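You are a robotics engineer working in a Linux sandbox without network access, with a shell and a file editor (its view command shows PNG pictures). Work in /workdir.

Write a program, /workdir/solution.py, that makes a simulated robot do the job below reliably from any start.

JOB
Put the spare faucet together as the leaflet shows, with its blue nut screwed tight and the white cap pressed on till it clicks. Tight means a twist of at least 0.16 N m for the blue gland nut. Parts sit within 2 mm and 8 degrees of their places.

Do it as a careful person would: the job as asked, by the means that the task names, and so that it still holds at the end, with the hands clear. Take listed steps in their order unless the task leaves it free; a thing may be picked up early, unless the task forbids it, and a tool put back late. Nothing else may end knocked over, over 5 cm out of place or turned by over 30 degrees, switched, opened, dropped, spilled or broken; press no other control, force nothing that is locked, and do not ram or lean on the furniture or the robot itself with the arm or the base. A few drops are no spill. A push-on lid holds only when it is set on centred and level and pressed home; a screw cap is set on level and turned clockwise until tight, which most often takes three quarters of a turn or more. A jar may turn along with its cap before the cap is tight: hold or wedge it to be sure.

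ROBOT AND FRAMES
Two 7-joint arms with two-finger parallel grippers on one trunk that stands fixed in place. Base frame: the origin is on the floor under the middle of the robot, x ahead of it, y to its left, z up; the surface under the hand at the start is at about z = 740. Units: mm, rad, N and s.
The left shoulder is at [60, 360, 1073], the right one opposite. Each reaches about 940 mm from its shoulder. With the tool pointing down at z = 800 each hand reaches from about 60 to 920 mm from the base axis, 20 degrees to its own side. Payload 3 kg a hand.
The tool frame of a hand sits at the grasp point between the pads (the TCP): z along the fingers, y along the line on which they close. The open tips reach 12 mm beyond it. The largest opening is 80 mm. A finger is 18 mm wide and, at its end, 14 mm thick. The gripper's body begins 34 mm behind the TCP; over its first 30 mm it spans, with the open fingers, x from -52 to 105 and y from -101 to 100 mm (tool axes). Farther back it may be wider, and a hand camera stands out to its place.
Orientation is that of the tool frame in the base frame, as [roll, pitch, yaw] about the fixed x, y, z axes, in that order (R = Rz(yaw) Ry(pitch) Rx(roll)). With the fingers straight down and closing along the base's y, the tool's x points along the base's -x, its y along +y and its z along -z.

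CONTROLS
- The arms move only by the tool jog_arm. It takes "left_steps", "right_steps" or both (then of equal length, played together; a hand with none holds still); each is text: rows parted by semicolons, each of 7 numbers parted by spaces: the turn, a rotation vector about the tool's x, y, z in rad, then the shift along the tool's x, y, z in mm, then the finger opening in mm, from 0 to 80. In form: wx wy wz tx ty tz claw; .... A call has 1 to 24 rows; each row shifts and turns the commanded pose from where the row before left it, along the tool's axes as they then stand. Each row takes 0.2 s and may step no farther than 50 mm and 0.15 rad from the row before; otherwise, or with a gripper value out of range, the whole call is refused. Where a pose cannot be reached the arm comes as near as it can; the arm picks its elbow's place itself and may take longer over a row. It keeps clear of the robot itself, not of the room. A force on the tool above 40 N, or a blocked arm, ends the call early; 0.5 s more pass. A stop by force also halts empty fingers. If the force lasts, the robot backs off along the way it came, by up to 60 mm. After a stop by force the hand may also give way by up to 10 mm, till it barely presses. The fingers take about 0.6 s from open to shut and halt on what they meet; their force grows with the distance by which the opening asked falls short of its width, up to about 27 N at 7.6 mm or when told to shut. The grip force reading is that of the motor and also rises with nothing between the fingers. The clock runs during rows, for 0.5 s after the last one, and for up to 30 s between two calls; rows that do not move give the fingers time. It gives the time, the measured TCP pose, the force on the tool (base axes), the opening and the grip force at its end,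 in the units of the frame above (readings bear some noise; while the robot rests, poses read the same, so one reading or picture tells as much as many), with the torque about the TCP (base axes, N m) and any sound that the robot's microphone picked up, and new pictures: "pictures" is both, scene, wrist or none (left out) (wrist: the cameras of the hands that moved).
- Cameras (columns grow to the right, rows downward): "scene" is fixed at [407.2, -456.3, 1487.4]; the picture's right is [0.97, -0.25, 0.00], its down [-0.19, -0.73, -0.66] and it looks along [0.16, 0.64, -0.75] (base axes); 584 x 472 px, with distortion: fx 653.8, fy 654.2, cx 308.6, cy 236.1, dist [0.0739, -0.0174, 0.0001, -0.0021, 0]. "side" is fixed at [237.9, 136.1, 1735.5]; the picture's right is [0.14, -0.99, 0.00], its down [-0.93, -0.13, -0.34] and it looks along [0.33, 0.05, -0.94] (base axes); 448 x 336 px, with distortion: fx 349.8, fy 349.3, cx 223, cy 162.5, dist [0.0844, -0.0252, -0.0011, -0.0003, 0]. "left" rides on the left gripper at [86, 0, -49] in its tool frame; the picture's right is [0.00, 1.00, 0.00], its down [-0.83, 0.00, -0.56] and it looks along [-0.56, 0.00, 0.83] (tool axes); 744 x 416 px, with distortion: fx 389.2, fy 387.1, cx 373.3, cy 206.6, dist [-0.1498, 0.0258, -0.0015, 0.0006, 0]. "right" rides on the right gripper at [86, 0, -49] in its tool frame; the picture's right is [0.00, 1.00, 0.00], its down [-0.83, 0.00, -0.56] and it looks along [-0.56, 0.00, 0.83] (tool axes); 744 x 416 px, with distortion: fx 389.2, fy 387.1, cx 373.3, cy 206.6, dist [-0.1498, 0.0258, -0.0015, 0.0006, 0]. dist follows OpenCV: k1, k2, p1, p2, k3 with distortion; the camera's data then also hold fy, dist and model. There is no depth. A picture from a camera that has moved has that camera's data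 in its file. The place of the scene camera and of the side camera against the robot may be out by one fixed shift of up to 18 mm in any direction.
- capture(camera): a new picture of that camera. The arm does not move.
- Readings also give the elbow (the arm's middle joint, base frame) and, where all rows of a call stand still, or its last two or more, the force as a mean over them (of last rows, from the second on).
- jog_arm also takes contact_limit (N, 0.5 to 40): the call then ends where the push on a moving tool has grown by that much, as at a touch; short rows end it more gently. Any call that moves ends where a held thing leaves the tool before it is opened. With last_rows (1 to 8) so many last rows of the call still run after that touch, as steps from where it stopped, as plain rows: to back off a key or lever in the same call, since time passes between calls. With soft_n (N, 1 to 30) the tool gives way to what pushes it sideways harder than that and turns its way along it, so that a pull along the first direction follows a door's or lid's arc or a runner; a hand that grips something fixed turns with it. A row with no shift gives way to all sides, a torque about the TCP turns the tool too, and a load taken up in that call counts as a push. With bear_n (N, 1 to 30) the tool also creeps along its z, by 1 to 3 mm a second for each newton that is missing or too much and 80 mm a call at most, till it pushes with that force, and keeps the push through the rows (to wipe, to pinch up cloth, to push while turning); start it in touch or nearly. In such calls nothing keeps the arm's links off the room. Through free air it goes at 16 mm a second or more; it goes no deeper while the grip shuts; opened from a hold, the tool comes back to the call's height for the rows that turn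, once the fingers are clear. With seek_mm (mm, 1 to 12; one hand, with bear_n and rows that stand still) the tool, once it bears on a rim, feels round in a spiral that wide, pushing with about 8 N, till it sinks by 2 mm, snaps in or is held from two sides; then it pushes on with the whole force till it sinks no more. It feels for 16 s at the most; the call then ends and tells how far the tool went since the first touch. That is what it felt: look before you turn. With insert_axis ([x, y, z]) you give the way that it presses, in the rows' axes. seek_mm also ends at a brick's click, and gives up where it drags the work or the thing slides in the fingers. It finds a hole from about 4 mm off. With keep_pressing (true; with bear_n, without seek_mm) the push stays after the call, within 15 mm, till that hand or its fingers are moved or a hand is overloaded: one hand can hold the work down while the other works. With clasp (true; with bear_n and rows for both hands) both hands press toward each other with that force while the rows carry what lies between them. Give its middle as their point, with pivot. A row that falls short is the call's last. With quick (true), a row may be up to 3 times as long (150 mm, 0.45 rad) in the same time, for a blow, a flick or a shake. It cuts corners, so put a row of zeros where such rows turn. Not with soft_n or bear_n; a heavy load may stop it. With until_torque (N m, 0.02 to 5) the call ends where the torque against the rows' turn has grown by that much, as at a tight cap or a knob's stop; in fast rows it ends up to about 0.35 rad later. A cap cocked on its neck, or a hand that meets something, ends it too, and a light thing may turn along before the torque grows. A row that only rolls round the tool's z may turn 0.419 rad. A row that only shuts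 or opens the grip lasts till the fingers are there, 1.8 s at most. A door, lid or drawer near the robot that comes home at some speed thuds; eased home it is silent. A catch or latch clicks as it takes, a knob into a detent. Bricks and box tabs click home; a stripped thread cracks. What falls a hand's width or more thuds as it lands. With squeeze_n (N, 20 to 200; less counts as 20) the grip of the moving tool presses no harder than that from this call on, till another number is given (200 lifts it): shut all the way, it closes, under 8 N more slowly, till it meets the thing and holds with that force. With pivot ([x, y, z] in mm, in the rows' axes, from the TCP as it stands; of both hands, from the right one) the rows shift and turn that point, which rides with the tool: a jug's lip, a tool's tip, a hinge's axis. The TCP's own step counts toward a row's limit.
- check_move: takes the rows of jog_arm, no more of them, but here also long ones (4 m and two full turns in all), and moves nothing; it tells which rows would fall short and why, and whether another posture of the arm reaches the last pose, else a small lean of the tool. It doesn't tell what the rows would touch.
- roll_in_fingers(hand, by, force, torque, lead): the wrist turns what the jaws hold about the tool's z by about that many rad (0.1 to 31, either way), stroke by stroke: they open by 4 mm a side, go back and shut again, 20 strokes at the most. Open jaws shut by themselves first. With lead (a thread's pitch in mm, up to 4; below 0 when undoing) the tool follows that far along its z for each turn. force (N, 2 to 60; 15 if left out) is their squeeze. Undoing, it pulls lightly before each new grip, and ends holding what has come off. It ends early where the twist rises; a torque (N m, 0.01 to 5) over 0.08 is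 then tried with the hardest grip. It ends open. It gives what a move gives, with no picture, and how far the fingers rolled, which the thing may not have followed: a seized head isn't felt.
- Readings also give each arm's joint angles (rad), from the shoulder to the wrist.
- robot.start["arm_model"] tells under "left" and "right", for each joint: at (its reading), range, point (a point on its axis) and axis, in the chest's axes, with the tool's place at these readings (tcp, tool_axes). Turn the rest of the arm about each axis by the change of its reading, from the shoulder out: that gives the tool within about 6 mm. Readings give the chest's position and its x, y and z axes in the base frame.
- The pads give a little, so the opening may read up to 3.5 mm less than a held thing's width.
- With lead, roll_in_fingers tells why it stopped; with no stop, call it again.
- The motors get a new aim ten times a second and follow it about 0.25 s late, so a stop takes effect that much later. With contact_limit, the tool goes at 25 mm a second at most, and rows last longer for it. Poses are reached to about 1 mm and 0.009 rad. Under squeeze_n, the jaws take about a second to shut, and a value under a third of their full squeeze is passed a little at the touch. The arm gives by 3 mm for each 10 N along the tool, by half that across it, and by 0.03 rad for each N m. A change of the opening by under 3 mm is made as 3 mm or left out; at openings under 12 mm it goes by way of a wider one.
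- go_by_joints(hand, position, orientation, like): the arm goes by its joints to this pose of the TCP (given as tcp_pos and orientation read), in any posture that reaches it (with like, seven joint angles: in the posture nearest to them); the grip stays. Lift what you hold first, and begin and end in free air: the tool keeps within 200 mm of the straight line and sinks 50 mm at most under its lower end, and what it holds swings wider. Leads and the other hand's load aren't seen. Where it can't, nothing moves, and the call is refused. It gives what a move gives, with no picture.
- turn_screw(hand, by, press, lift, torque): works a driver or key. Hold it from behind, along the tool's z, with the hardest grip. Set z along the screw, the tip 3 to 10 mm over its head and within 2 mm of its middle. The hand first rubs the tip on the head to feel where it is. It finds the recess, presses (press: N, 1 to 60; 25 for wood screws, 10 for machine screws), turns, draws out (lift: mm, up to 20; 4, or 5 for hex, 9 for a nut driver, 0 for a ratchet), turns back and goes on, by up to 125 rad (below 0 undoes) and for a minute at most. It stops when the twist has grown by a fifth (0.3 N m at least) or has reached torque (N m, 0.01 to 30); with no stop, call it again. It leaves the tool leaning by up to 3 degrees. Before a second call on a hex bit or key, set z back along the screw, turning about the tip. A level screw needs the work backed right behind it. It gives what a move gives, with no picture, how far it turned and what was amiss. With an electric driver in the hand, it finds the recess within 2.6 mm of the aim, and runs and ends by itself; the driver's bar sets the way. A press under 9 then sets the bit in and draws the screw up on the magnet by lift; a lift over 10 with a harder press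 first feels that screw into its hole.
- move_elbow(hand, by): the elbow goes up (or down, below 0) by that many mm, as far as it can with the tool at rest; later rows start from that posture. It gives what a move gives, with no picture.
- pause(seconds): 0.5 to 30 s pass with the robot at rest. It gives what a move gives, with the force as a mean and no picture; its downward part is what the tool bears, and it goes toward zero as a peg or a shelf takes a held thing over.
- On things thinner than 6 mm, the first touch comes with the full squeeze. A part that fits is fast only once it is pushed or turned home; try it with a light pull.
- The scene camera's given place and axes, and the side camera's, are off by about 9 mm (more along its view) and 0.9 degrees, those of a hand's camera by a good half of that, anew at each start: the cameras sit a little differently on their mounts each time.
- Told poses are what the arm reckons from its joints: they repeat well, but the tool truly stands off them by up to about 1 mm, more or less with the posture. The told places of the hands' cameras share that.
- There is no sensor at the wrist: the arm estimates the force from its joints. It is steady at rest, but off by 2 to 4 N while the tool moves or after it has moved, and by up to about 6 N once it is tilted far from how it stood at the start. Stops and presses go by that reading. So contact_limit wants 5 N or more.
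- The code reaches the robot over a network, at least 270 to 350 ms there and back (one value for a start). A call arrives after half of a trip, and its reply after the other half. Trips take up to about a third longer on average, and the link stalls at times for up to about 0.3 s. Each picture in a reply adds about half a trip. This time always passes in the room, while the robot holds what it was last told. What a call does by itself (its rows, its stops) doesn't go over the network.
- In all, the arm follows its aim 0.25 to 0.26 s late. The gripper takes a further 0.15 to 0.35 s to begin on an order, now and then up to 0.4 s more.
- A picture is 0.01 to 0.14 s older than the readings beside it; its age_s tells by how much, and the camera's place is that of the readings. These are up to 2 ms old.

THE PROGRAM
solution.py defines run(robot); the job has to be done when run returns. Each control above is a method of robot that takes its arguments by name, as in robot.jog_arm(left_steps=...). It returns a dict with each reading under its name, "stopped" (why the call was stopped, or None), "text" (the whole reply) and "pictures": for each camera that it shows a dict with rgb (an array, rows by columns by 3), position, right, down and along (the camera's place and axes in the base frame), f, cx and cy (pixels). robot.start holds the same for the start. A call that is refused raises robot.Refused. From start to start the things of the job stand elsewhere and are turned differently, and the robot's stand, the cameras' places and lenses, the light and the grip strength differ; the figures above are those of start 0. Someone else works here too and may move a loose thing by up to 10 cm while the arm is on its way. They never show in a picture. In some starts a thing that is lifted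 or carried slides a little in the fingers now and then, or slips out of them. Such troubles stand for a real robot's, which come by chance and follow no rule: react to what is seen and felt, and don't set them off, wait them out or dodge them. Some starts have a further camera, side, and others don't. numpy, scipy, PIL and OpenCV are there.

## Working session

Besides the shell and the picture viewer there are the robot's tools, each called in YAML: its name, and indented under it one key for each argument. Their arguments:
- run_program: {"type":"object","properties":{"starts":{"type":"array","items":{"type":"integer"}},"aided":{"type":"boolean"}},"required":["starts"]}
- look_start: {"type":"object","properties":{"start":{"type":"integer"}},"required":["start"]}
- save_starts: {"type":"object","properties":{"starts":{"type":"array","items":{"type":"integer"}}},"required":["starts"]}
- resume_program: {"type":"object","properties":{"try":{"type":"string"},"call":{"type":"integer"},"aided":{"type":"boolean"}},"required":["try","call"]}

Start 0 reads:
clock: 0.0
left_tcp_pos: [513.5, 381.5, 1024.8]
left_orientation: [-3.141, 0.0, 3.142]
left_contact_force: [0.0, 0.0, 0.0]
left_wrist_torque: [0.0, 0.0, 0.0]
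left_opening: 79.9
left_gripper_force: 0.1
left_joint angles: [-0.044, -0.222, -0.003, 2.445, -0.002, 0.918, -0.047]
left_elbow: [70.9, 361.2, 1399.0]
right_tcp_pos: [666.1, -115.6, 1053.7]
right_orientation: [-3.141, -0.002, -3.141]
right_contact_force: [0.0, 0.0, 0.0]
right_wrist_torque: [0.0, 0.0, 0.0]
right_opening: 79.9
right_gripper_force: 0.2
right_joint angles: [0.311, 0.337, 0.084, 1.66, -0.03, 1.147, 0.401]
right_elbow: [231.1, -297.9, 1343.9]
chest position: [-0.1, 0.1, 1073.0]
chest axes: [[1.0, 0.0, 0.0], [0.0, 1.0, 0.0], [0.0, 0.0, 1.0]]
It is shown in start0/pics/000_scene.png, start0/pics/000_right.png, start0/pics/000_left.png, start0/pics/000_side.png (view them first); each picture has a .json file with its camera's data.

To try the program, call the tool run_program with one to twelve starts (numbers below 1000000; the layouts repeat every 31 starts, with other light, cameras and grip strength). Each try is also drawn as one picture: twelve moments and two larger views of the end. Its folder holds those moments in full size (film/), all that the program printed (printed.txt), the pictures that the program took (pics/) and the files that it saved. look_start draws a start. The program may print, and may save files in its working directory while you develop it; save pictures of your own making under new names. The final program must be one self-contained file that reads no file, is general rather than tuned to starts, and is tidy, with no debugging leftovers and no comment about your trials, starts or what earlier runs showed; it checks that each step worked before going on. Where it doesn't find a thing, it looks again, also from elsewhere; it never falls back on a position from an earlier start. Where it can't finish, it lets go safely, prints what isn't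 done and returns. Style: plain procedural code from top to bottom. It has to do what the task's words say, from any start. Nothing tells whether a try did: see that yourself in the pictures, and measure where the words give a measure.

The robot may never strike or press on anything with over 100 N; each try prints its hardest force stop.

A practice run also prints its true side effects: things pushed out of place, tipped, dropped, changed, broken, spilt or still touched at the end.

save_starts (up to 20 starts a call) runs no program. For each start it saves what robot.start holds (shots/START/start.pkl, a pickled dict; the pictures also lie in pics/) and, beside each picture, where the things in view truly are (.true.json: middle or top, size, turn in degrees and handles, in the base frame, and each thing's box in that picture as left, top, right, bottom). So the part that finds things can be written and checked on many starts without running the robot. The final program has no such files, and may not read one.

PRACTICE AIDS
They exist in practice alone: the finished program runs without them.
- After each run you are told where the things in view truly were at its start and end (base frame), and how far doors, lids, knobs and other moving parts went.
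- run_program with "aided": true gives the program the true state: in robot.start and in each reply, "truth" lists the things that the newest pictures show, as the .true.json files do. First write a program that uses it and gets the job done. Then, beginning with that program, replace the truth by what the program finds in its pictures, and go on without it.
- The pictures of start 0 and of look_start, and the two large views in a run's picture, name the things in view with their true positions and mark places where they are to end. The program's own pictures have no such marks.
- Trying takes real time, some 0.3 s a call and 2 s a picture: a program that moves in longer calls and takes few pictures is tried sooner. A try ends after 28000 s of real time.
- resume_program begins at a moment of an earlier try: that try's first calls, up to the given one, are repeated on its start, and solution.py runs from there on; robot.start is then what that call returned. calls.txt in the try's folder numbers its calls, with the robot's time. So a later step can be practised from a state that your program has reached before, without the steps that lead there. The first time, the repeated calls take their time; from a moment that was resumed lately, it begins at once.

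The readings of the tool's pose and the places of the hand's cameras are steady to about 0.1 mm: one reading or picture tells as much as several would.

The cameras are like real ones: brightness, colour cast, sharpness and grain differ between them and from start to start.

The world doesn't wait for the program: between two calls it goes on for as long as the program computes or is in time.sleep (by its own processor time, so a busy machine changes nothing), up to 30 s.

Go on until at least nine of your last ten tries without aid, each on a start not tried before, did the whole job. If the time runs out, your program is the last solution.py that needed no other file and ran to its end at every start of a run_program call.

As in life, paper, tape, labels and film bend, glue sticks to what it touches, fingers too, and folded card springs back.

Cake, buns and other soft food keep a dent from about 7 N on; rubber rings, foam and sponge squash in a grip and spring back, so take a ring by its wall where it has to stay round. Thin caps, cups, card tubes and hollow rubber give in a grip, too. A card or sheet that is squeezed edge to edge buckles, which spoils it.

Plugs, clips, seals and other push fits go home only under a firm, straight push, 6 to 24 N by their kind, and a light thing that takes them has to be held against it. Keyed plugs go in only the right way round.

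```bash
cd /workdir; ls -laR . | head -50; cat start0/pics/*.json; nproc; python3 -V; python3 -c "import cv2, scipy, numpy; print(cv2.__version__, scipy.__version__, numpy.__version__)"
```

```text
.:
total 16
drwxr-xr-x  4 agent agent 4096 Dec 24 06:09 .
drwxr-xr-x 22 root  root  4096 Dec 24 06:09 ..
drwxr-xr-x  2 agent agent 4096 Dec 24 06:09 pics
drwxr-xr-x  3 agent agent 4096 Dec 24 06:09 start0

./pics:
total 8
drwxr-xr-x 2 agent agent 4096 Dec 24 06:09 .
drwxr-xr-x 4 agent agent 4096 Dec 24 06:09 ..

./start0:
total 12
drwxr-xr-x 3 agent agent 4096 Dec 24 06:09 .
drwxr-xr-x 4 agent agent 4096 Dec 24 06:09 ..
drwxr-xr-x 2 agent agent 4096 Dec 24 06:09 pics

./start0/pics:
total 1408
drwxr-xr-x 2 agent agent   4096 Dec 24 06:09 .
drwxr-xr-x 3 agent agent   4096 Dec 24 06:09 ..
-rw-r--r-- 1 agent agent    272 Jan  1  1970 000_left.json
-rw-r--r-- 1 agent agent 333105 Jan  1  1970 000_left.png
-rw-r--r-- 1 agent agent    273 Jan  1  1970 000_right.json
-rw-r--r-- 1 agent agent 433011 Jan  1  1970 000_right.png
-rw-r--r-- 1 agent agent    276 Jan  1  1970 000_scene.json
-rw-r--r-- 1 agent agent 398514 Jan  1  1970 000_scene.png
-rw-r--r-- 1 agent agent    271 Jan  1  1970 000_side.json
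-rw-r--r-- 1 agent agent 244596 Jan  1  1970 000_side.png
{"position": [427.7, 381.9, 1074.6], "right": [0.0001, 1.0, 0.0008], "down": [0.8267, -0.0005, 0.5626], "along": [0.5626, 0.0006, -0.8267], "f": 389.2, "cx": 373.3, "cy": 206.6, "fy": 387.1, "dist": [-0.1498, 0.0258, -0.0015, 0.0006, 0], "model": "radial", "age_s": 0.028}{"position": [580.8, -115.4, 1102.9], "right": [0.0006, 1.0, 0.0007], "down": [0.8274, -0.0009, 0.5616], "along": [0.5616, 0.0003, -0.8274], "f": 389.2, "cx": 373.3, "cy": 206.6, "fy": 387.1, "dist": [-0.1498, 0.0258, -0.0015, 0.0006, 0], "model": "radial", "age_s": 0.041}{"position": [407.2, -456.3, 1487.4], "right": [0.9687, -0.2481, 0.0], "down": [-0.1869, -0.7296, -0.6578], "along": [0.1632, 0.6372, -0.7532], "f": 653.8, "cx": 308.6, "cy": 236.1, "fy": 654.2, "dist": [0.0739, -0.0174, 0.0001, -0.0021, 0], "model": "radial", "age_s": 0.073}{"position": [237.9, 136.1, 1735.5], "right": [0.141, -0.99, 0.0], "down": [-0.932, -0.1328, -0.3374], "along": [0.334, 0.0476, -0.9414], "f": 349.8, "cx": 223.0, "cy": 162.5, "fy": 349.3, "dist": [0.0844, -0.0252, -0.0011, -0.0003, 0], "model": "radial", "age_s": 0.104}2
Python 3.13.15
4.12.0 1.16.1 2.3.5
```

View /workdir/start0/pics/000_scene.png

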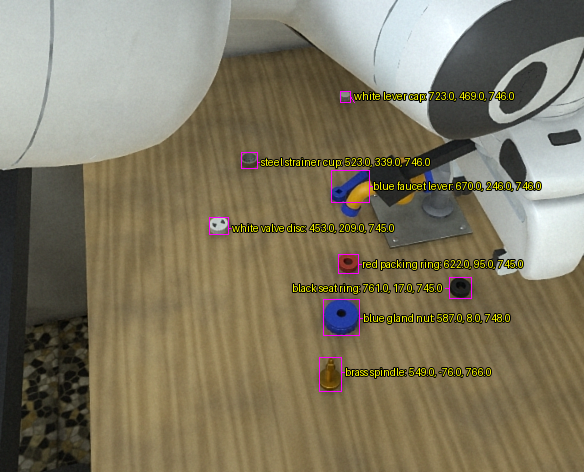

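View /workdir/start0/pics/000_right.png

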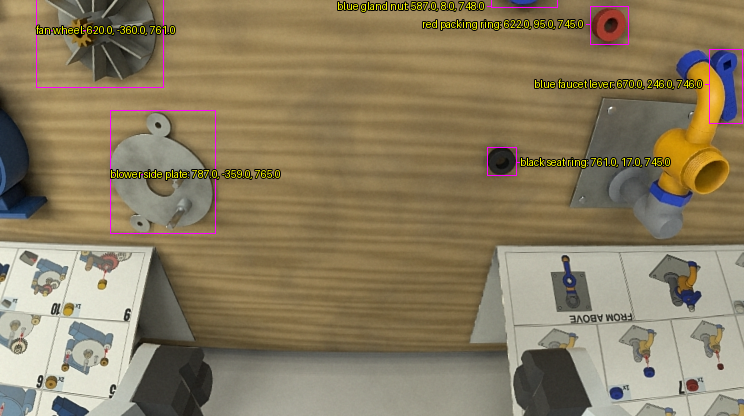

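View /workdir/start0/pics/000_left.png

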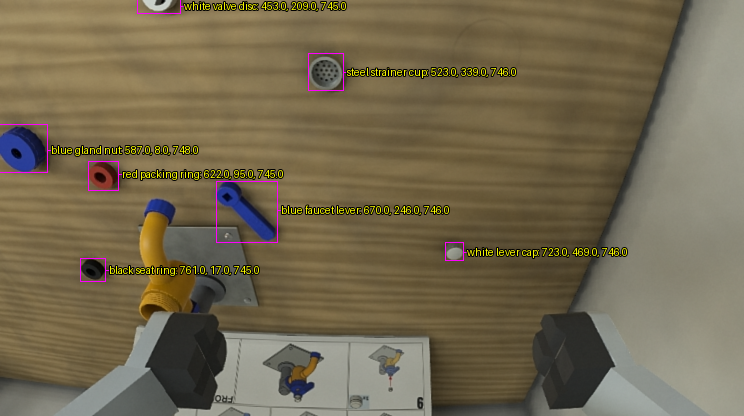

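View /workdir/start0/pics/000_side.png

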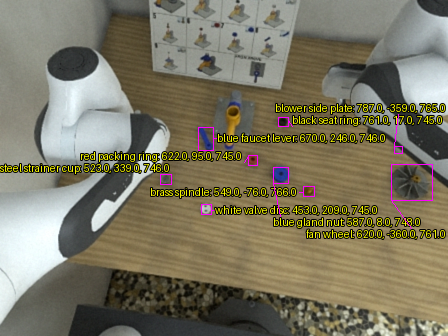

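save_starts:
  starts: [0,1,2,3,4,5,6,7,8,9,10,11,12,13,14,15,16,17,18,19]

```text
shots/0: start.pkl, pics/000_scene.true.json, pics/000_right.true.json, pics/000_left.true.json, pics/000_side.true.json
shots/1: start.pkl, pics/000_scene.true.json, pics/000_right.true.json, pics/000_left.true.json, pics/000_side.true.json
shots/2: start.pkl, pics/000_scene.true.json, pics/000_right.true.json, pics/000_left.true.json, pics/000_side.true.json
shots/3: start.pkl, pics/000_scene.true.json, pics/000_right.true.json, pics/000_left.true.json, pics/000_side.true.json
shots/4: start.pkl, pics/000_scene.true.json, pics/000_right.true.json, pics/000_left.true.json, pics/000_side.true.json
shots/5: start.pkl, pics/000_scene.true.json, pics/000_right.true.json, pics/000_left.true.json, pics/000_side.true.json
shots/6: start.pkl, pics/000_scene.true.json, pics/000_right.true.json, pics/000_left.true.json, pics/000_side.true.json
shots/7: start.pkl, pics/000_scene.true.json, pics/000_right.true.json, pics/000_left.true.json, pics/000_side.true.json
shots/8: start.pkl, pics/000_scene.true.json, pics/000_right.true.json, pics/000_left.true.json, pics/000_side.true.json
shots/9: start.pkl, pics/000_scene.true.json, pics/000_right.true.json, pics/000_left.true.json, pics/000_side.true.json
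shots/10: start.pkl, pics/000_scene.true.json, pics/000_right.true.json, pics/000_left.true.json, pics/000_side.true.json
shots/11: start.pkl, pics/000_scene.true.json, pics/000_right.true.json, pics/000_left.true.json, pics/000_side.true.json
shots/12: start.pkl, pics/000_scene.true.json, pics/000_right.true.json, pics/000_left.true.json, pics/000_side.true.json
shots/13: start.pkl, pics/000_scene.true.json, pics/000_right.true.json, pics/000_left.true.json, pics/000_side.true.json
shots/14: start.pkl, pics/000_scene.true.json, pics/000_right.true.json, pics/000_left.true.json, pics/000_side.true.json
shots/15: start.pkl, pics/000_scene.true.json, pics/000_right.true.json, pics/000_left.true.json, pics/000_side.true.json
shots/16: start.pkl, pics/000_scene.true.json, pics/000_right.true.json, pics/000_left.true.json, pics/000_side.true.json
shots/17: start.pkl, pics/000_scene.true.json, pics/000_right.true.json, pics/000_left.true.json, pics/000_side.true.json
shots/18: start.pkl, pics/000_scene.true.json, pics/000_right.true.json, pics/000_left.true.json, pics/000_side.true.json
shots/19: start.pkl, pics/000_scene.true.json, pics/000_right.true.json, pics/000_left.true.json, pics/000_side.true.json
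```

save_starts:
  starts: [20,21,22,23,24,25,26,27,28,29,30,31,32,33,62]

```text
shots/20: start.pkl, pics/000_scene.true.json, pics/000_right.true.json, pics/000_left.true.json, pics/000_side.true.json
shots/21: start.pkl, pics/000_scene.true.json, pics/000_right.true.json, pics/000_left.true.json, pics/000_side.true.json
shots/22: start.pkl, pics/000_scene.true.json, pics/000_right.true.json, pics/000_left.true.json, pics/000_side.true.json
shots/23: start.pkl, pics/000_scene.true.json, pics/000_right.true.json, pics/000_left.true.json, pics/000_side.true.json
shots/24: start.pkl, pics/000_scene.true.json, pics/000_right.true.json, pics/000_left.true.json, pics/000_side.true.json
shots/25: start.pkl, pics/000_scene.true.json, pics/000_right.true.json, pics/000_left.true.json, pics/000_side.true.json
shots/26: start.pkl, pics/000_scene.true.json, pics/000_right.true.json, pics/000_left.true.json, pics/000_side.true.json
shots/27: start.pkl, pics/000_scene.true.json, pics/000_right.true.json, pics/000_left.true.json, pics/000_side.true.json
shots/28: start.pkl, pics/000_scene.true.json, pics/000_right.true.json, pics/000_left.true.json, pics/000_side.true.json
shots/29: start.pkl, pics/000_scene.true.json, pics/000_right.true.json, pics/000_left.true.json, pics/000_side.true.json
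shots/30: start.pkl, pics/000_scene.true.json, pics/000_right.true.json, pics/000_left.true.json, pics/000_side.true.json
shots/31: start.pkl, pics/000_scene.true.json, pics/000_right.true.json, pics/000_left.true.json, pics/000_side.true.json
shots/32: start.pkl, pics/000_scene.true.json, pics/000_right.true.json, pics/000_left.true.json, pics/000_side.true.json
shots/33: start.pkl, pics/000_scene.true.json, pics/000_right.true.json, pics/000_left.true.json, pics/000_side.true.json
shots/62: start.pkl, pics/000_scene.true.json, pics/000_right.true.json, pics/000_left.true.json, pics/000_side.true.json
```

```bash
cd /workdir; ls shots/0 shots/0/pics; cat shots/0/pics/000_side.true.json; echo; python3 -c "
import pickle
d=pickle.load(open('shots/0/start.pkl','rb'))
for k,v in d.items():
    if k=='pictures':
        for c,p in v.items(): print(c,{kk:(vv if kk!='rgb' else vv.shape) for kk,vv in p.items()})
    else: print(k,repr(v))
"
```

```text
shots/0:
pics
start.pkl

shots/0/pics:
000_left.json
000_left.png
000_left.true.json
000_right.json
000_right.png
000_right.true.json
000_scene.json
000_scene.png
000_scene.true.json
000_side.json
000_side.png
000_side.true.json
{"time_s": 0.0, "things": [{"name": "steel strainer cup", "centre": [523.0, 339.0, 746.0], "size": [28.0, 28.0, 12.0], "yaw": 26.0, "tilt": 0, "foot_top_z": [740.0, 752.0], "box": [160, 174, 171, 184]}, {"name": "black seat ring", "centre": [761.0, 17.0, 745.0], "size": [28.0, 28.0, 11.0], "yaw": -22.0, "tilt": 0, "foot_top_z": [740.0, 751.0], "box": [278, 117, 288, 126]}, {"name": "white valve disc", "centre": [453.0, 209.0, 745.0], "size": [28.0, 28.0, 11.0], "yaw": 14.0, "tilt": 0, "foot_top_z": [740.0, 751.0], "box": [201, 204, 211, 214]}, {"name": "brass spindle", "centre": [549.0, -76.0, 766.0], "size":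 [28.0, 28.0, 53.0], "yaw": 70.0, "tilt": 0, "foot_top_z": [740.0, 793.0], "box": [303, 186, 314, 196]}, {"name": "red packing ring", "centre": [622.0, 95.0, 745.0], "size": [28.0, 28.0, 11.0], "yaw": 74.0, "tilt": 0, "foot_top_z": [740.0, 751.0], "box": [248, 155, 257, 165]}, {"name": "blue faucet lever", "centre": [670.0, 246.0, 746.0], "size": [80.0, 23.0, 12.0], "yaw": 32.0, "tilt": 0, "foot_top_z": [740.0, 752.0], "box": [198, 127, 213, 150]}, {"name": "blue gland nut", "centre": [587.0, 8.0, 748.0], "size": [45.0, 45.0, 17.0], "yaw": 95.0, "tilt": 0, "foot_top_z": [740.0, 757.0], "box": [273, 167, 288, 183]}, {"name": "white lever cap", "centre": [723.0, 469.0, 746.0], "size": [18.0, 18.0, 12.0], "yaw": 109.0, "tilt": 0, "foot_top_z": [740.0, 752.0]}, {"name": "fan wheel", "centre": [620.0, -360.0, 761.0], "size": [100.0, 100.0, 42.0], "yaw": -90.0, "tilt": 0, "foot_top_z": [740.0, 782.0], "box": [391, 164, 432, 200]}, {"name": "blower side plate", "centre": [787.0, -359.0, 765.0], "size": [135.0, 132.0, 50.0], "yaw": -70.0, "tilt": 0, "foot_top_z": [740.0, 790.0], "box": [394, 146, 402, 153]}]}
stopped None
text 'clock: 0.0\nleft_tcp_pos: [513.5, 381.5, 1024.8]\nleft_orientation: [-3.141, 0.0, 3.142]\nleft_contact_force: [0.0, 0.0, 0.0]\nleft_wrist_torque: [0.0, 0.0, 0.0]\nleft_opening: 79.9\nleft_gripper_force: 0.1\nleft_joint angles: [-0.044, -0.222, -0.003, 2.445, -0.002, 0.918, -0.047]\nleft_elbow: [70.9, 361.2, 1399.0]\nright_tcp_pos: [666.1, -115.6, 1053.7]\nright_orientation: [-3.141, -0.002, -3.141]\nright_contact_force: [0.0, 0.0, 0.0]\nright_wrist_torque: [0.0, 0.0, 0.0]\nright_opening: 79.9\nright_gripper_force: 0.2\nright_joint angles: [0.311, 0.337, 0.084, 1.66, -0.03, 1.147, 0.401]\nright_elbow: [231.1, -297.9, 1343.9]\nchest position: [-0.1, 0.1, 1073.0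]\nchest axes: [[1.0, 0.0, 0.0], [0.0, 1.0, 0.0], [0.0, 0.0, 1.0]]'
clock 0.0
left_tcp_pos [513.5, 381.5, 1024.8]
left_orientation [-3.141, 0.0, 3.142]
left_contact_force [0.0, 0.0, 0.0]
left_wrist_torque [0.0, 0.0, 0.0]
left_opening 79.9
left_gripper_force 0.1
left_joint angles [-0.044, -0.222, -0.003, 2.445, -0.002, 0.918, -0.047]
left_elbow [70.9, 361.2, 1399.0]
right_tcp_pos [666.1, -115.6, 1053.7]
right_orientation [-3.141, -0.002, -3.141]
right_contact_force [0.0, 0.0, 0.0]
right_wrist_torque [0.0, 0.0, 0.0]
right_opening 79.9
right_gripper_force 0.2
right_joint angles [0.311, 0.337, 0.084, 1.66, -0.03, 1.147, 0.401]
right_elbow [231.1, -297.9, 1343.9]
chest position [-0.1, 0.1, 1073.0]
chest axes [[1.0, 0.0, 0.0], [0.0, 1.0, 0.0], [0.0, 0.0, 1.0]]
scene {'position': array([ 407.2, -456.3, 1487.4]), 'right': array([ 0.9687, -0.2481,  0.    ]), 'down': array([-0.1869, -0.7296, -0.6578]), 'along': array([ 0.1632,  0.6372, -0.7532]), 'f': 653.8, 'cx': 308.6, 'cy': 236.1, 'fy': 654.2, 'dist': array([ 0.0739, -0.0174,  0.0001, -0.0021,  0.    ]), 'model': 'radial', 'age_s': 0.073, 'rgb': (472, 584, 3)}
right {'position': array([ 580.8, -115.4, 1102.9]), 'right': array([6.e-04, 1.e+00, 7.e-04]), 'down': array([ 0.8274, -0.0009,  0.5616]), 'along': array([ 5.616e-01,  3.000e-04, -8.274e-01]), 'f': 389.2, 'cx': 373.3, 'cy': 206.6, 'fy': 387.1, 'dist': array([-0.1498,  0.0258, -0.0015,  0.0006,  0.    ]), 'model': 'radial', 'age_s': 0.041, 'rgb': (416, 744, 3)}
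left {'position': array([ 427.7,  381.9, 1074.6]), 'right': array([1.e-04, 1.e+00, 8.e-04]), 'down': array([ 8.267e-01, -5.000e-04,  5.626e-01]), 'along': array([ 5.626e-01,  6.000e-04, -8.267e-01]), 'f': 389.2, 'cx': 373.3, 'cy': 206.6, 'fy': 387.1, 'dist': array([-0.1498,  0.0258, -0.0015,  0.0006,  0.    ]), 'model': 'radial', 'age_s': 0.028, 'rgb': (416, 744, 3)}
side {'position': array([ 237.9,  136.1, 1735.5]), 'right': array([ 0.141, -0.99 ,  0.   ]), 'down': array([-0.932 , -0.1328, -0.3374]), 'along': array([ 0.334 ,  0.0476, -0.9414]), 'f': 349.8, 'cx': 223.0, 'cy': 162.5, 'fy': 349.3, 'dist': array([ 0.0844, -0.0252, -0.0011, -0.0003,  0.    ]), 'model': 'radial', 'age_s': 0.104, 'rgb': (336, 448, 3)}
arm_model {'left': {'at': [-0.04328, -0.22218, -0.00401, 2.44556, -0.0014, 0.91839, -0.04643], 'range': [[-2.86234, 2.86234], [-1.72788, 1.72788], [-2.86234, 2.86234], [0.10472, 3.03687], [-2.86234, 2.86234], [-0.57596, 3.12414], [-3.64774, 2.07694]], 'point': [[60.0, 360.0, 0.0], [60.0, 360.0, 0.0], [-9.6, 357.0, 308.2], [70.8, 360.8, 326.4], [425.6, 377.4, 158.8], [425.6, 377.4, 158.8], [513.5, 381.5, 51.8]], 'axis': [[0.0, 0.0, -1.0], [-0.0432, 0.9991, 0.0], [0.2202, 0.0095, -0.9754], [-0.0471, 0.9989, -0.0009], [-0.7937, -0.0369, 0.6071], [-0.0462, 0.9989, 0.0002], [0.0, -0.0002, 1.0]], 'slides': [False, False, False, False, False, False, False], 'tcp': [513.5, 381.5, -48.2], 'tool_axes': [[-1.0, 0.0001, 0.0], [0.0001, 1.0, 0.0002], [0.0, 0.0002, -1.0]]}, 'right': {'at': [0.30997, 0.3365, 0.08412, 1.66051, -0.02967, 1.14686, 0.40212], 'range': [[-2.86234, 2.86234], [-1.72788, 1.72788], [-2.86234, 2.86234], [0.10472, 3.03687], [-2.86234, 2.86234], [-0.57596, 3.12414], [-3.64774, 2.07694]], 'point': [[60.0, -360.0, 0.0], [60.0, -360.0, 0.0], [159.4, -328.2, 298.3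], [231.1, -297.9, 271.1], [585.4, -150.0, 187.9], [585.4, -150.0, 187.9], [666.2, -115.6, 80.8]], 'axis': [[0.0, 0.0, 1.0], [-0.3051, 0.9523, 0.0], [0.3144, 0.1007, 0.9439], [-0.3795, 0.9248, 0.0278], [0.8384, 0.3565, -0.4123], [-0.391, 0.9204, 0.0007], [-0.0012, 0.0002, -1.0]], 'slides': [False, False, False, False, False, False, False], 'tcp': [666.1, -115.6, -19.2], 'tool_axes': [[-1.0, 0.0004, 0.0012], [0.0004, 1.0, 0.0002], [-0.0012, 0.0002, -1.0]]}}
```

```bash
cd /workdir; mkdir -p dev; cat > dev/summ.py <<'E'
import pickle,json,glob,numpy as np
for s in list(range(34))+[62]:
    d=pickle.load(open(f'shots/{s}/start.pkl','rb'))
    T={}
    for f in glob.glob(f'shots/{s}/pics/*.true.json'):
        for t in json.load(open(f))['things']: T[t['name']]=t
    print('==',s,d['left_tcp_pos'],d['right_tcp_pos'],d['chest position'],{c:p['rgb'].shape[:2] for c,p in d['pictures'].items()}, round(d['pictures']['left']['f']))
    print('   ', '; '.join(f"{n} {t['centre']} y{t['yaw']:.0f} t{t['tilt']}" for n,t in sorted(T.items())))
E
python3 dev/summ.py
```

```text
== 0 [513.5, 381.5, 1024.8] [666.1, -115.6, 1053.7] [-0.1, 0.1, 1073.0] {'scene': (472, 584), 'right': (416, 744), 'left': (416, 744), 'side': (336, 448)} 389
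    black seat ring [761.0, 17.0, 745.0] y-22 t0; blower side plate [787.0, -359.0, 765.0] y-70 t0; blue faucet lever [670.0, 246.0, 746.0] y32 t0; blue gland nut [587.0, 8.0, 748.0] y95 t0; brass spindle [549.0, -76.0, 766.0] y70 t0; fan wheel [620.0, -360.0, 761.0] y-90 t0; red packing ring [622.0, 95.0, 745.0] y74 t0; steel strainer cup [523.0, 339.0, 746.0] y26 t0; white lever cap [723.0, 469.0, 746.0] y109 t0; white valve disc [453.0, 209.0, 745.0] y14 t0
== 1 [476.6, 352.4, 1080.4] [409.2, -32.5, 1098.8] [0.0, 0.1, 1072.9] {'scene': (472, 584), 'right': (416, 744), 'left': (416, 744), 'side': (336, 448)} 389
    black seat ring [448.0, -97.0, 745.0] y-55 t0; blue faucet lever [757.0, -69.0, 746.0] y-138 t0; blue gland nut [535.0, -72.0, 748.0] y162 t0; brass spindle [610.0, -163.0, 766.0] y-162 t0; red packing ring [468.0, 229.0, 745.0] y15 t0; steel strainer cup [759.0, 276.0, 746.0] y-43 t0; white lever cap [518.0, 270.0, 746.0] y166 t0; white valve disc [602.0, 349.0, 745.0] y-3 t0
== 2 [442.4, 444.3, 1054.0] [617.6, -27.3, 1087.1] [0.0, 0.1, 1073.0] {'scene': (472, 584), 'right': (416, 744), 'left': (416, 744), 'side': (336, 448)} 389
    black seat ring [573.0, 287.0, 745.0] y-80 t0; blue faucet lever [702.0, 21.0, 746.0] y-12 t0; blue gland nut [531.0, -85.0, 748.0] y-169 t0; brass spindle [640.0, 163.0, 766.0] y53 t0; faucet leaflet [940.0, 142.0, 873.0] y-86 t0; red packing ring [641.0, 80.0, 745.0] y-175 t0; steel strainer cup [643.0, 419.0, 746.0] y145 t0; white lever cap [716.0, 361.0, 746.0] y145 t0; white valve disc [705.0, 444.0, 745.0] y-44 t0
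== 3 [497.2, 367.4, 1081.5] [529.9, -38.8, 1048.6] [-0.2, -0.0, 1073.1] {'scene': (472, 584), 'right': (416, 744), 'left': (416, 744), 'side': (336, 448)} 389
    black seat ring [530.0, 124.0, 745.0] y-103 t0; blue faucet lever [569.0, -98.0, 746.0] y53 t0; blue gland nut [566.0, 241.0, 748.0] y-95 t0; brass spindle [688.0, -217.0, 766.0] y-114 t0; red packing ring [681.0, 219.0, 745.0] y-86 t0; steel strainer cup [539.0, 342.0, 746.0] y-75 t0; white lever cap [495.0, 222.0, 746.0] y-8 t0; white valve disc [650.0, 0.0, 745.0] y-175 t0
== 4 [441.1, 320.7, 1031.0] [591.9, -128.0, 1109.8] [0.0, -0.1, 1073.0] {'scene': (472, 584), 'right': (416, 744), 'left': (416, 744), 'side': (336, 448)} 389
    black seat ring [617.0, 37.0, 745.0] y-151 t0; blue faucet lever [609.0, -79.0, 746.0] y62 t0; blue gland nut [568.0, 190.0, 748.0] y-79 t0; brass spindle [698.0, -230.0, 766.0] y2 t0; red packing ring [677.0, 334.0, 745.0] y-108 t0; steel strainer cup [564.0, 104.0, 746.0] y28 t0; white lever cap [679.0, -41.0, 746.0] y44 t0; white valve disc [471.0, 143.0, 745.0] y81 t0
== 5 [490.0, 265.6, 1107.2] [552.0, -155.6, 1119.4] [-0.1, 0.1, 1073.0] {'scene': (472, 584), 'right': (416, 744), 'left': (416, 744), 'side': (336, 448)} 389
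    black seat ring [812.0, -145.0, 745.0] y96 t0; blue faucet lever [503.0, -67.0, 746.0] y-109 t0; blue gland nut [626.0, 74.0, 748.0] y-63 t0; brass spindle [731.0, 195.0, 766.0] y-15 t0; red packing ring [594.0, 194.0, 745.0] y-19 t0; steel strainer cup [823.0, 243.0, 746.0] y-134 t0; white lever cap [736.0, -61.0, 746.0] y-2 t0; white valve disc [653.0, -18.0, 745.0] y54 t0
== 6 [493.7, 258.3, 1130.1] [645.1, -148.1, 1046.4] [0.0, 0.2, 1072.9] {'scene': (472, 584), 'right': (416, 744), 'left': (416, 744), 'side': (336, 448)} 389
    black seat ring [648.0, 299.0, 745.0] y174 t0; blower side plate [737.0, -459.0, 765.0] y-70 t0; blue faucet lever [773.0, -7.0, 746.0] y6 t0; blue gland nut [586.0, -191.0, 748.0] y122 t0; brass spindle [678.0, -119.0, 766.0] y-39 t0; fan wheel [570.0, -460.0, 761.0] y-90 t0; red packing ring [713.0, 417.0, 745.0] y-69 t0; steel strainer cup [561.0, -28.0, 746.0] y37 t0; white lever cap [505.0, 112.0, 746.0] y156 t0; white valve disc [600.0, 97.0, 745.0] y-95 t0
== 7 [420.2, 310.2, 1035.9] [542.6, -142.3, 1094.6] [-0.0, 0.0, 1072.9] {'scene': (472, 584), 'right': (416, 744), 'left': (416, 744), 'side': (336, 448)} 389
    black seat ring [721.0, -204.0, 745.0] y164 t0; blue faucet lever [658.0, -96.0, 746.0] y-109 t0; blue gland nut [746.0, 184.0, 748.0] y87 t0; brass spindle [868.0, -150.0, 766.0] y29 t0; red packing ring [844.0, 274.0, 745.0] y86 t0; steel strainer cup [829.0, 213.0, 746.0] y89 t0; white lever cap [593.0, 13.0, 746.0] y91 t0; white valve disc [749.0, -32.0, 745.0] y88 t0
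== 8 [458.1, 428.3, 1028.9] [664.5, -102.2, 1094.4] [-0.2, -0.1, 1073.0] {'scene': (472, 584), 'right': (416, 744), 'left': (416, 744), 'side': (336, 448)} 389
    black seat ring [610.0, -32.0, 745.0] y95 t0; blue faucet lever [565.0, -242.0, 746.0] y-30 t0; blue gland nut [668.0, 189.0, 748.0] y-93 t0; brass spindle [503.0, -125.0, 766.0] y-35 t0; faucet leaflet [939.0, -18.0, 873.0] y-101 t0; red packing ring [472.0, 117.0, 745.0] y-56 t0; steel strainer cup [616.0, 262.0, 746.0] y-74 t0; white lever cap [724.0, 407.0, 746.0] y-1 t0; white valve disc [600.0, 354.0, 745.0] y-64 t0
== 9 [437.4, 320.8, 1082.4] [406.1, -63.6, 1063.1] [-0.1, 0.1, 1072.9] {'scene': (472, 584), 'right': (416, 744), 'left': (416, 744), 'side': (336, 448)} 389
    black seat ring [725.0, -170.0, 745.0] y143 t0; blue faucet lever [599.0, -204.0, 746.0] y-107 t0; blue gland nut [677.0, 222.0, 748.0] y-73 t0; brass spindle [755.0, -84.0, 766.0] y1 t0; red packing ring [546.0, 59.0, 745.0] y-40 t0; steel strainer cup [476.0, 231.0, 746.0] y84 t0; white lever cap [646.0, -22.0, 746.0] y-20 t0; white valve disc [694.0, -83.0, 745.0] y-111 t0
== 10 [469.5, 388.6, 1067.7] [408.3, -42.1, 1065.5] [0.0, 0.1, 1072.8] {'scene': (472, 584), 'right': (416, 744), 'left': (416, 744), 'side': (336, 448)} 389
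    black seat ring [582.0, 163.0, 745.0] y-110 t0; blue faucet lever [698.0, -89.0, 746.0] y-22 t0; blue gland nut [730.0, 51.0, 748.0] y-21 t0; brass spindle [627.0, 236.0, 766.0] y-137 t0; red packing ring [633.0, 452.0, 745.0] y138 t0; steel strainer cup [650.0, 325.0, 746.0] y-64 t0; white lever cap [567.0, 118.0, 746.0] y74 t0; white valve disc [549.0, 309.0, 745.0] y94 t0
== 11 [520.0, 407.3, 1129.1] [407.1, -53.6, 1096.8] [-0.1, 0.1, 1073.2] {'scene': (472, 584), 'right': (416, 744), 'left': (416, 744), 'side': (336, 448)} 389
    black seat ring [522.0, -174.0, 745.0] y22 t0; blue faucet lever [740.0, -187.0, 746.0] y-105 t0; blue gland nut [646.0, -112.0, 748.0] y-94 t0; brass spindle [577.0, -191.0, 766.0] y81 t0; red packing ring [492.0, 277.0, 745.0] y-79 t0; steel strainer cup [718.0, 259.0, 746.0] y-98 t0; white lever cap [594.0, 190.0, 746.0] y89 t0; white valve disc [494.0, 181.0, 745.0] y173 t0
== 12 [571.6, 372.4, 1120.4] [597.1, -158.6, 1026.6] [-0.2, 0.1, 1073.0] {'scene': (472, 584), 'right': (416, 744), 'left': (416, 744), 'side': (336, 448)} 389
    black seat ring [786.0, -146.0, 745.0] y68 t0; blower side plate [737.0, -459.0, 765.0] y-70 t0; blue faucet lever [562.0, -191.0, 746.0] y3 t0; blue gland nut [596.0, -1.0, 748.0] y25 t0; brass spindle [684.0, -167.0, 766.0] y132 t0; fan wheel [570.0, -460.0, 761.0] y-90 t0; red packing ring [775.0, 342.0, 745.0] y171 t0; steel strainer cup [557.0, 96.0, 746.0] y28 t0; white lever cap [507.0, 123.0, 746.0] y149 t0; white valve disc [610.0, 247.0, 745.0] y123 t0
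== 13 [510.2, 272.7, 1067.0] [645.9, -113.8, 1120.6] [-0.0, 0.1, 1073.2] {'scene': (472, 584), 'right': (416, 744), 'left': (416, 744), 'side': (336, 448)} 389
    black seat ring [722.0, -61.0, 745.0] y-43 t0; blue faucet lever [636.0, -221.0, 746.0] y135 t0; blue gland nut [527.0, 85.0, 748.0] y-159 t0; brass spindle [651.0, -88.0, 766.0] y-149 t0; red packing ring [624.0, 158.0, 745.0] y-40 t0; steel strainer cup [689.0, -2.0, 746.0] y-25 t0; white lever cap [665.0, 307.0, 746.0] y94 t0; white valve disc [721.0, 241.0, 745.0] y-115 t0
== 14 [548.2, 296.2, 1066.0] [527.4, -93.5, 1034.3] [-0.0, -0.2, 1073.0] {'scene': (472, 584), 'right': (416, 744), 'left': (416, 744), 'side': (336, 448)} 389
    black seat ring [797.0, -269.0, 745.0] y-83 t0; blue faucet lever [670.0, -95.0, 746.0] y60 t0; blue gland nut [636.0, 128.0, 748.0] y121 t0; brass spindle [706.0, 113.0, 766.0] y162 t0; red packing ring [704.0, 334.0, 745.0] y-67 t0; steel strainer cup [765.0, 230.0, 746.0] y-5 t0; white lever cap [716.0, 257.0, 746.0] y-105 t0; white valve disc [758.0, -94.0, 745.0] y-44 t0
== 15 [481.5, 302.6, 1112.2] [527.3, -166.3, 1127.0] [-0.0, 0.0, 1072.9] {'scene': (472, 584), 'right': (416, 744), 'left': (416, 744), 'side': (336, 448)} 389
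    black seat ring [545.0, -39.0, 745.0] y66 t0; blue faucet lever [615.0, 9.0, 746.0] y95 t0; blue gland nut [793.0, -137.0, 748.0] y-37 t0; brass spindle [778.0, -238.0, 766.0] y-22 t0; red packing ring [559.0, 172.0, 745.0] y-21 t0; steel strainer cup [631.0, 176.0, 746.0] y-123 t0; white lever cap [618.0, 350.0, 746.0] y-78 t0; white valve disc [799.0, 262.0, 745.0] y80 t0
== 16 [433.7, 309.5, 1100.1] [576.2, -104.5, 1094.3] [0.0, -0.0, 1072.9] {'scene': (472, 584), 'right': (416, 744), 'left': (416, 744), 'side': (336, 448)} 389
    black seat ring [596.0, -94.0, 745.0] y-20 t0; blue faucet lever [732.0, -53.0, 746.0] y-72 t0; blue gland nut [548.0, 42.0, 748.0] y11 t0; brass spindle [680.0, -275.0, 766.0] y-71 t0; red packing ring [845.0, 168.0, 745.0] y-36 t0; steel strainer cup [733.0, 217.0, 746.0] y119 t0; white lever cap [655.0, 214.0, 746.0] y-123 t0; white valve disc [612.0, 277.0, 745.0] y46 t0
== 17 [434.7, 511.6, 1027.0] [408.5, -36.7, 1078.5] [0.0, 0.0, 1073.0] {'scene': (472, 584), 'right': (416, 744), 'left': (416, 744), 'side': (336, 448)} 389
    black seat ring [711.0, 342.0, 745.0] y-18 t0; blue faucet lever [729.0, -120.0, 746.0] y32 t0; blue gland nut [547.0, 116.0, 748.0] y75 t0; brass spindle [613.0, -3.0, 766.0] y11 t0; red packing ring [823.0, 359.0, 745.0] y4 t0; steel strainer cup [563.0, 451.0, 746.0] y-152 t0; white lever cap [606.0, 108.0, 746.0] y41 t0; white valve disc [859.0, 430.0, 745.0] y-138 t0
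== 18 [499.2, 309.8, 1101.4] [584.4, -161.1, 1065.7] [0.1, -0.0, 1073.1] {'scene': (472, 584), 'right': (416, 744), 'left': (416, 744), 'side': (336, 448)} 389
    black seat ring [751.0, 191.0, 745.0] y-114 t0; blue faucet lever [806.0, -79.0, 746.0] y97 t0; blue gland nut [673.0, -68.0, 748.0] y35 t0; brass spindle [553.0, -236.0, 766.0] y14 t0; fan wheel [620.0, -460.0, 761.0] y-90 t0; red packing ring [621.0, 85.0, 745.0] y60 t0; steel strainer cup [567.0, 297.0, 746.0] y49 t0; white lever cap [814.0, 168.0, 746.0] y89 t0; white valve disc [657.0, 6.0, 745.0] y52 t0
== 19 [397.6, 367.9, 1045.5] [485.7, -3.6, 1051.0] [-0.1, 0.0, 1072.9] {'scene': (472, 584), 'right': (416, 744), 'left': (416, 744), 'side': (336, 448)} 389
    black seat ring [466.0, 60.0, 745.0] y153 t0; blue faucet lever [644.0, 20.0, 746.0] y26 t0; blue gland nut [541.0, 93.0, 748.0] y47 t0; brass spindle [449.0, -83.0, 766.0] y47 t0; red packing ring [561.0, 283.0, 745.0] y115 t0; steel strainer cup [587.0, 467.0, 746.0] y-34 t0; white lever cap [739.0, 451.0, 746.0] y106 t0; white valve disc [549.0, 369.0, 745.0] y15 t0
== 20 [394.5, 387.6, 1035.9] [611.7, -9.9, 1124.6] [0.1, -0.0, 1073.0] {'scene': (472, 584), 'right': (416, 744), 'left': (416, 744), 'side': (336, 448)} 389
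    black seat ring [568.0, 22.0, 745.0] y43 t0; blue faucet lever [471.0, -68.0, 746.0] y-19 t0; blue gland nut [542.0, 177.0, 748.0] y-139 t0; brass spindle [654.0, 245.0, 766.0] y83 t0; red packing ring [758.0, 361.0, 745.0] y70 t0; steel strainer cup [531.0, 262.0, 746.0] y80 t0; white lever cap [466.0, 157.0, 746.0] y153 t0; white valve disc [608.0, 308.0, 745.0] y-159 t0
== 21 [516.3, 275.0, 1068.5] [541.4, -197.4, 1108.2] [0.1, -0.0, 1073.0] {'scene': (472, 584), 'right': (416, 744), 'left': (416, 744), 'side': (336, 448)} 389
    black seat ring [534.0, 156.0, 745.0] y-85 t0; blue faucet lever [669.0, -138.0, 746.0] y120 t0; blue gland nut [448.0, 66.0, 748.0] y-174 t0; brass spindle [570.0, -198.0, 766.0] y-70 t0; fan wheel [570.0, -460.0, 761.0] y-90 t0; red packing ring [710.0, -41.0, 745.0] y175 t0; steel strainer cup [603.0, 150.0, 746.0] y0 t0; white lever cap [598.0, -143.0, 746.0] y80 t0; white valve disc [481.0, -107.0, 745.0] y-76 t0
== 22 [455.9, 470.6, 1114.6] [408.7, -35.7, 1085.3] [-0.0, -0.1, 1072.7] {'scene': (472, 584), 'right': (416, 744), 'left': (416, 744), 'side': (336, 448)} 389
    black seat ring [697.0, 26.0, 745.0] y-154 t0; blue faucet lever [734.0, -57.0, 746.0] y-41 t0; blue gland nut [594.0, 153.0, 748.0] y-95 t0; brass spindle [787.0, 200.0, 766.0] y-89 t0; red packing ring [525.0, 258.0, 745.0] y-101 t0; steel strainer cup [753.0, 380.0, 746.0] y-44 t0; white lever cap [703.0, 375.0, 746.0] y-91 t0; white valve disc [671.0, 274.0, 745.0] y20 t0
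== 23 [422.5, 423.7, 1086.7] [483.7, 38.0, 1057.8] [-0.0, 0.1, 1073.0] {'scene': (472, 584), 'right': (416, 744), 'left': (416, 744), 'side': (336, 448)} 389
    black seat ring [737.0, 320.0, 745.0] y20 t0; blue faucet lever [633.0, -229.0, 746.0] y164 t0; blue gland nut [483.0, 202.0, 748.0] y54 t0; brass spindle [535.0, -17.0, 766.0] y83 t0; red packing ring [488.0, 352.0, 745.0] y74 t0; steel strainer cup [855.0, 359.0, 746.0] y125 t0; white lever cap [644.0, 227.0, 746.0] y74 t0; white valve disc [556.0, 288.0, 745.0] y62 t0
== 24 [477.3, 296.5, 1050.4] [521.0, -117.1, 1103.6] [-0.0, -0.0, 1073.1] {'scene': (472, 584), 'right': (416, 744), 'left': (416, 744), 'side': (336, 448)} 389
    black seat ring [538.0, -7.0, 745.0] y55 t0; blue faucet lever [757.0, -154.0, 746.0] y0 t0; blue gland nut [764.0, 161.0, 748.0] y-126 t0; brass spindle [679.0, 80.0, 766.0] y-90 t0; red packing ring [648.0, 244.0, 745.0] y162 t0; steel strainer cup [719.0, 271.0, 746.0] y-60 t0; white lever cap [658.0, 167.0, 746.0] y-83 t0; white valve disc [765.0, -76.0, 745.0] y103 t0
== 25 [416.9, 465.4, 1108.5] [408.5, 38.9, 1101.5] [-0.0, -0.0, 1072.9] {'scene': (472, 584), 'right': (416, 744), 'left': (416, 744), 'side': (336, 448)} 389
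    black seat ring [617.0, 78.0, 745.0] y6 t0; blue faucet lever [711.0, 59.0, 746.0] y-130 t0; blue gland nut [575.0, -21.0, 748.0] y77 t0; brass spindle [680.0, 281.0, 766.0] y29 t0; red packing ring [627.0, 420.0, 745.0] y-105 t0; steel strainer cup [737.0, 488.0, 746.0] y159 t0; white lever cap [623.0, 195.0, 746.0] y-99 t0; white valve disc [461.0, 336.0, 745.0] y-10 t0
== 26 [531.0, 296.4, 1099.7] [541.6, -155.0, 1027.8] [-0.0, 0.2, 1073.1] {'scene': (472, 584), 'right': (416, 744), 'left': (416, 744), 'side': (336, 448)} 389
    black seat ring [583.0, -210.0, 745.0] y34 t0; blue faucet lever [682.0, -247.0, 746.0] y-116 t0; blue gland nut [573.0, 203.0, 748.0] y-19 t0; brass spindle [368.0, -25.0, 766.0] y-170 t0; fan wheel [570.0, -460.0, 761.0] y-90 t0; red packing ring [561.0, 93.0, 745.0] y32 t0; steel strainer cup [533.0, -8.0, 746.0] y132 t0; white lever cap [581.0, 345.0, 746.0] y28 t0; white valve disc [602.0, -120.0, 745.0] y139 t0
== 27 [580.2, 339.0, 1024.8] [591.3, -208.5, 1045.4] [-0.1, 0.0, 1073.0] {'scene': (472, 584), 'right': (416, 744), 'left': (416, 744), 'side': (336, 448)} 389
    black seat ring [784.0, 167.0, 745.0] y-89 t0; blower side plate [737.0, -459.0, 765.0] y-70 t0; blue faucet lever [578.0, -72.0, 746.0] y118 t0; blue gland nut [702.0, -77.0, 748.0] y77 t0; brass spindle [623.0, 97.0, 766.0] y31 t0; fan wheel [570.0, -460.0, 761.0] y-90 t0; faucet leaflet [915.0, 14.0, 873.0] y-91 t0; red packing ring [569.0, 7.0, 745.0] y-75 t0; steel strainer cup [552.0, 62.0, 746.0] y-149 t0; white lever cap [707.0, 233.0, 746.0] y102 t0; white valve disc [641.0, 181.0, 745.0] y-166 t0
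== 28 [419.6, 378.0, 1073.1] [540.4, -102.2, 1087.9] [0.1, 0.0, 1072.9] {'scene': (472, 584), 'right': (416, 744), 'left': (416, 744), 'side': (336, 448)} 389
    black seat ring [541.0, 210.0, 745.0] y-102 t0; blue faucet lever [580.0, 1.0, 746.0] y12 t0; blue gland nut [547.0, 143.0, 748.0] y116 t0; brass spindle [663.0, -80.0, 766.0] y52 t0; red packing ring [665.0, 31.0, 745.0] y54 t0; steel strainer cup [451.0, 247.0, 746.0] y-50 t0; white lever cap [701.0, 349.0, 746.0] y49 t0; white valve disc [656.0, 282.0, 745.0] y-92 t0
== 29 [421.9, 299.8, 1050.6] [409.0, -36.8, 1080.1] [-0.1, 0.1, 1072.9] {'scene': (472, 584), 'right': (416, 744), 'left': (416, 744), 'side': (336, 448)} 389
    black seat ring [628.0, 97.0, 745.0] y6 t0; blue faucet lever [717.0, -91.0, 746.0] y13 t0; blue gland nut [782.0, 209.0, 748.0] y-83 t0; brass spindle [656.0, 7.0, 766.0] y-48 t0; red packing ring [489.0, 262.0, 745.0] y-171 t0; steel strainer cup [566.0, 145.0, 746.0] y-88 t0; white lever cap [524.0, 94.0, 746.0] y-93 t0; white valve disc [620.0, 192.0, 745.0] y-105 t0
== 30 [357.5, 327.9, 1118.7] [674.9, -37.1, 1073.1] [0.0, 0.1, 1073.1] {'scene': (472, 584), 'right': (416, 744), 'left': (416, 744), 'side': (336, 448)} 389
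    black seat ring [739.0, 199.0, 745.0] y139 t0; blue faucet lever [808.0, -91.0, 746.0] y-91 t0; blue gland nut [628.0, 4.0, 748.0] y51 t0; brass spindle [609.0, 81.0, 766.0] y-172 t0; faucet leaflet [968.0, 107.0, 873.0] y-93 t0; red packing ring [634.0, 311.0, 745.0] y70 t0; steel strainer cup [504.0, 231.0, 746.0] y46 t0; white lever cap [766.0, -142.0, 746.0] y36 t0; white valve disc [608.0, 238.0, 745.0] y-118 t0
== 31 [468.2, 433.3, 1118.9] [484.1, -32.0, 1125.4] [-0.0, -0.1, 1072.9] {'scene': (472, 584), 'right': (416, 744), 'left': (416, 744), 'side': (336, 448)} 389
    black seat ring [761.0, 18.0, 745.0] y-22 t0; blue faucet lever [669.0, 246.0, 746.0] y32 t0; blue gland nut [587.0, 8.0, 748.0] y95 t0; brass spindle [549.0, -75.0, 766.0] y70 t0; red packing ring [622.0, 95.0, 745.0] y74 t0; steel strainer cup [523.0, 340.0, 746.0] y26 t0; white lever cap [723.0, 469.0, 746.0] y109 t0; white valve disc [453.0, 209.0, 745.0] y14 t0
== 32 [421.0, 309.2, 1023.1] [539.1, -38.4, 1061.7] [-0.3, 0.1, 1073.1] {'scene': (472, 584), 'right': (416, 744), 'left': (416, 744), 'side': (336, 448)} 389
    black seat ring [448.0, -97.0, 745.0] y-55 t0; blue faucet lever [757.0, -69.0, 746.0] y-138 t0; blue gland nut [535.0, -72.0, 748.0] y162 t0; brass spindle [610.0, -163.0, 766.0] y-162 t0; red packing ring [468.0, 229.0, 745.0] y15 t0; steel strainer cup [759.0, 276.0, 746.0] y-43 t0; white lever cap [518.0, 270.0, 746.0] y166 t0; white valve disc [602.0, 349.0, 745.0] y-3 t0
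== 33 [509.8, 412.6, 1041.3] [407.0, -54.4, 1102.3] [0.2, 0.2, 1073.0] {'scene': (472, 584), 'right': (416, 744), 'left': (416, 744), 'side': (336, 448)} 389
    black seat ring [573.0, 287.0, 745.0] y-80 t0; blue faucet lever [702.0, 21.0, 746.0] y-12 t0; blue gland nut [531.0, -85.0, 748.0] y-169 t0; brass spindle [640.0, 163.0, 766.0] y53 t0; red packing ring [641.0, 80.0, 745.0] y-175 t0; steel strainer cup [643.0, 419.0, 746.0] y145 t0; white lever cap [716.0, 361.0, 746.0] y145 t0; white valve disc [705.0, 444.0, 745.0] y-44 t0
== 62 [502.4, 401.8, 1075.6] [640.3, -17.1, 1026.4] [-0.1, 0.3, 1072.9] {'scene': (472, 584), 'right': (416, 744), 'left': (416, 744), 'side': (336, 448)} 389
    black seat ring [761.0, 17.0, 745.0] y-22 t0; blue faucet lever [670.0, 246.0, 746.0] y32 t0; blue gland nut [587.0, 8.0, 748.0] y95 t0; brass spindle [549.0, -76.0, 766.0] y70 t0; fan wheel [620.0, -360.0, 761.0] y-90 t0; red packing ring [622.0, 95.0, 745.0] y74 t0; steel strainer cup [523.0, 339.0, 746.0] y26 t0; white lever cap [723.0, 469.0, 746.0] y109 t0; white valve disc [453.0, 209.0, 745.0] y14 t0
```

```bash
cd /workdir; cat > dev/mont.py <<'E'
import pickle,sys,numpy as np,cv2
def mont(ims,cols,w):
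    ims=[cv2.resize(i,(w,int(i.shape[0]*w/i.shape[1])),interpolation=cv2.INTER_AREA if w<i.shape[1] else cv2.INTER_CUBIC) for i in ims]
    h=max(i.shape[0] for i in ims)
    ims=[np.pad(i,((0,h-i.shape[0]),(0,0),(0,0))) for i in ims]
    while len(ims)%cols: ims.append(np.zeros_like(ims[0]))
    return np.vstack([np.hstack(ims[i:i+cols]) for i in range(0,len(ims),cols)])
if __name__=='__main__':
    cam=sys.argv[1]; a,b=int(sys.argv[2]),int(sys.argv[3])
    ims=[]
    for s in range(a,b):
        d=pickle.load(open(f'shots/{s}/start.pkl','rb'))
        if cam in d['pictures']:
            im=d['pictures'][cam]['rgb'][:,:,::-1].copy(); cv2.putText(im,str(s),(5,20),0,0.7,(0,255,255),2); ims.append(im)
    cv2.imwrite('dev/m.png',mont(ims,4,480))
E
python3 dev/mont.py side 0 16; cp dev/m.png dev/m1.png;  python3 dev/mont.py right 0 16; cp dev/m.png dev/m2.png
```

```text
(no output)
```

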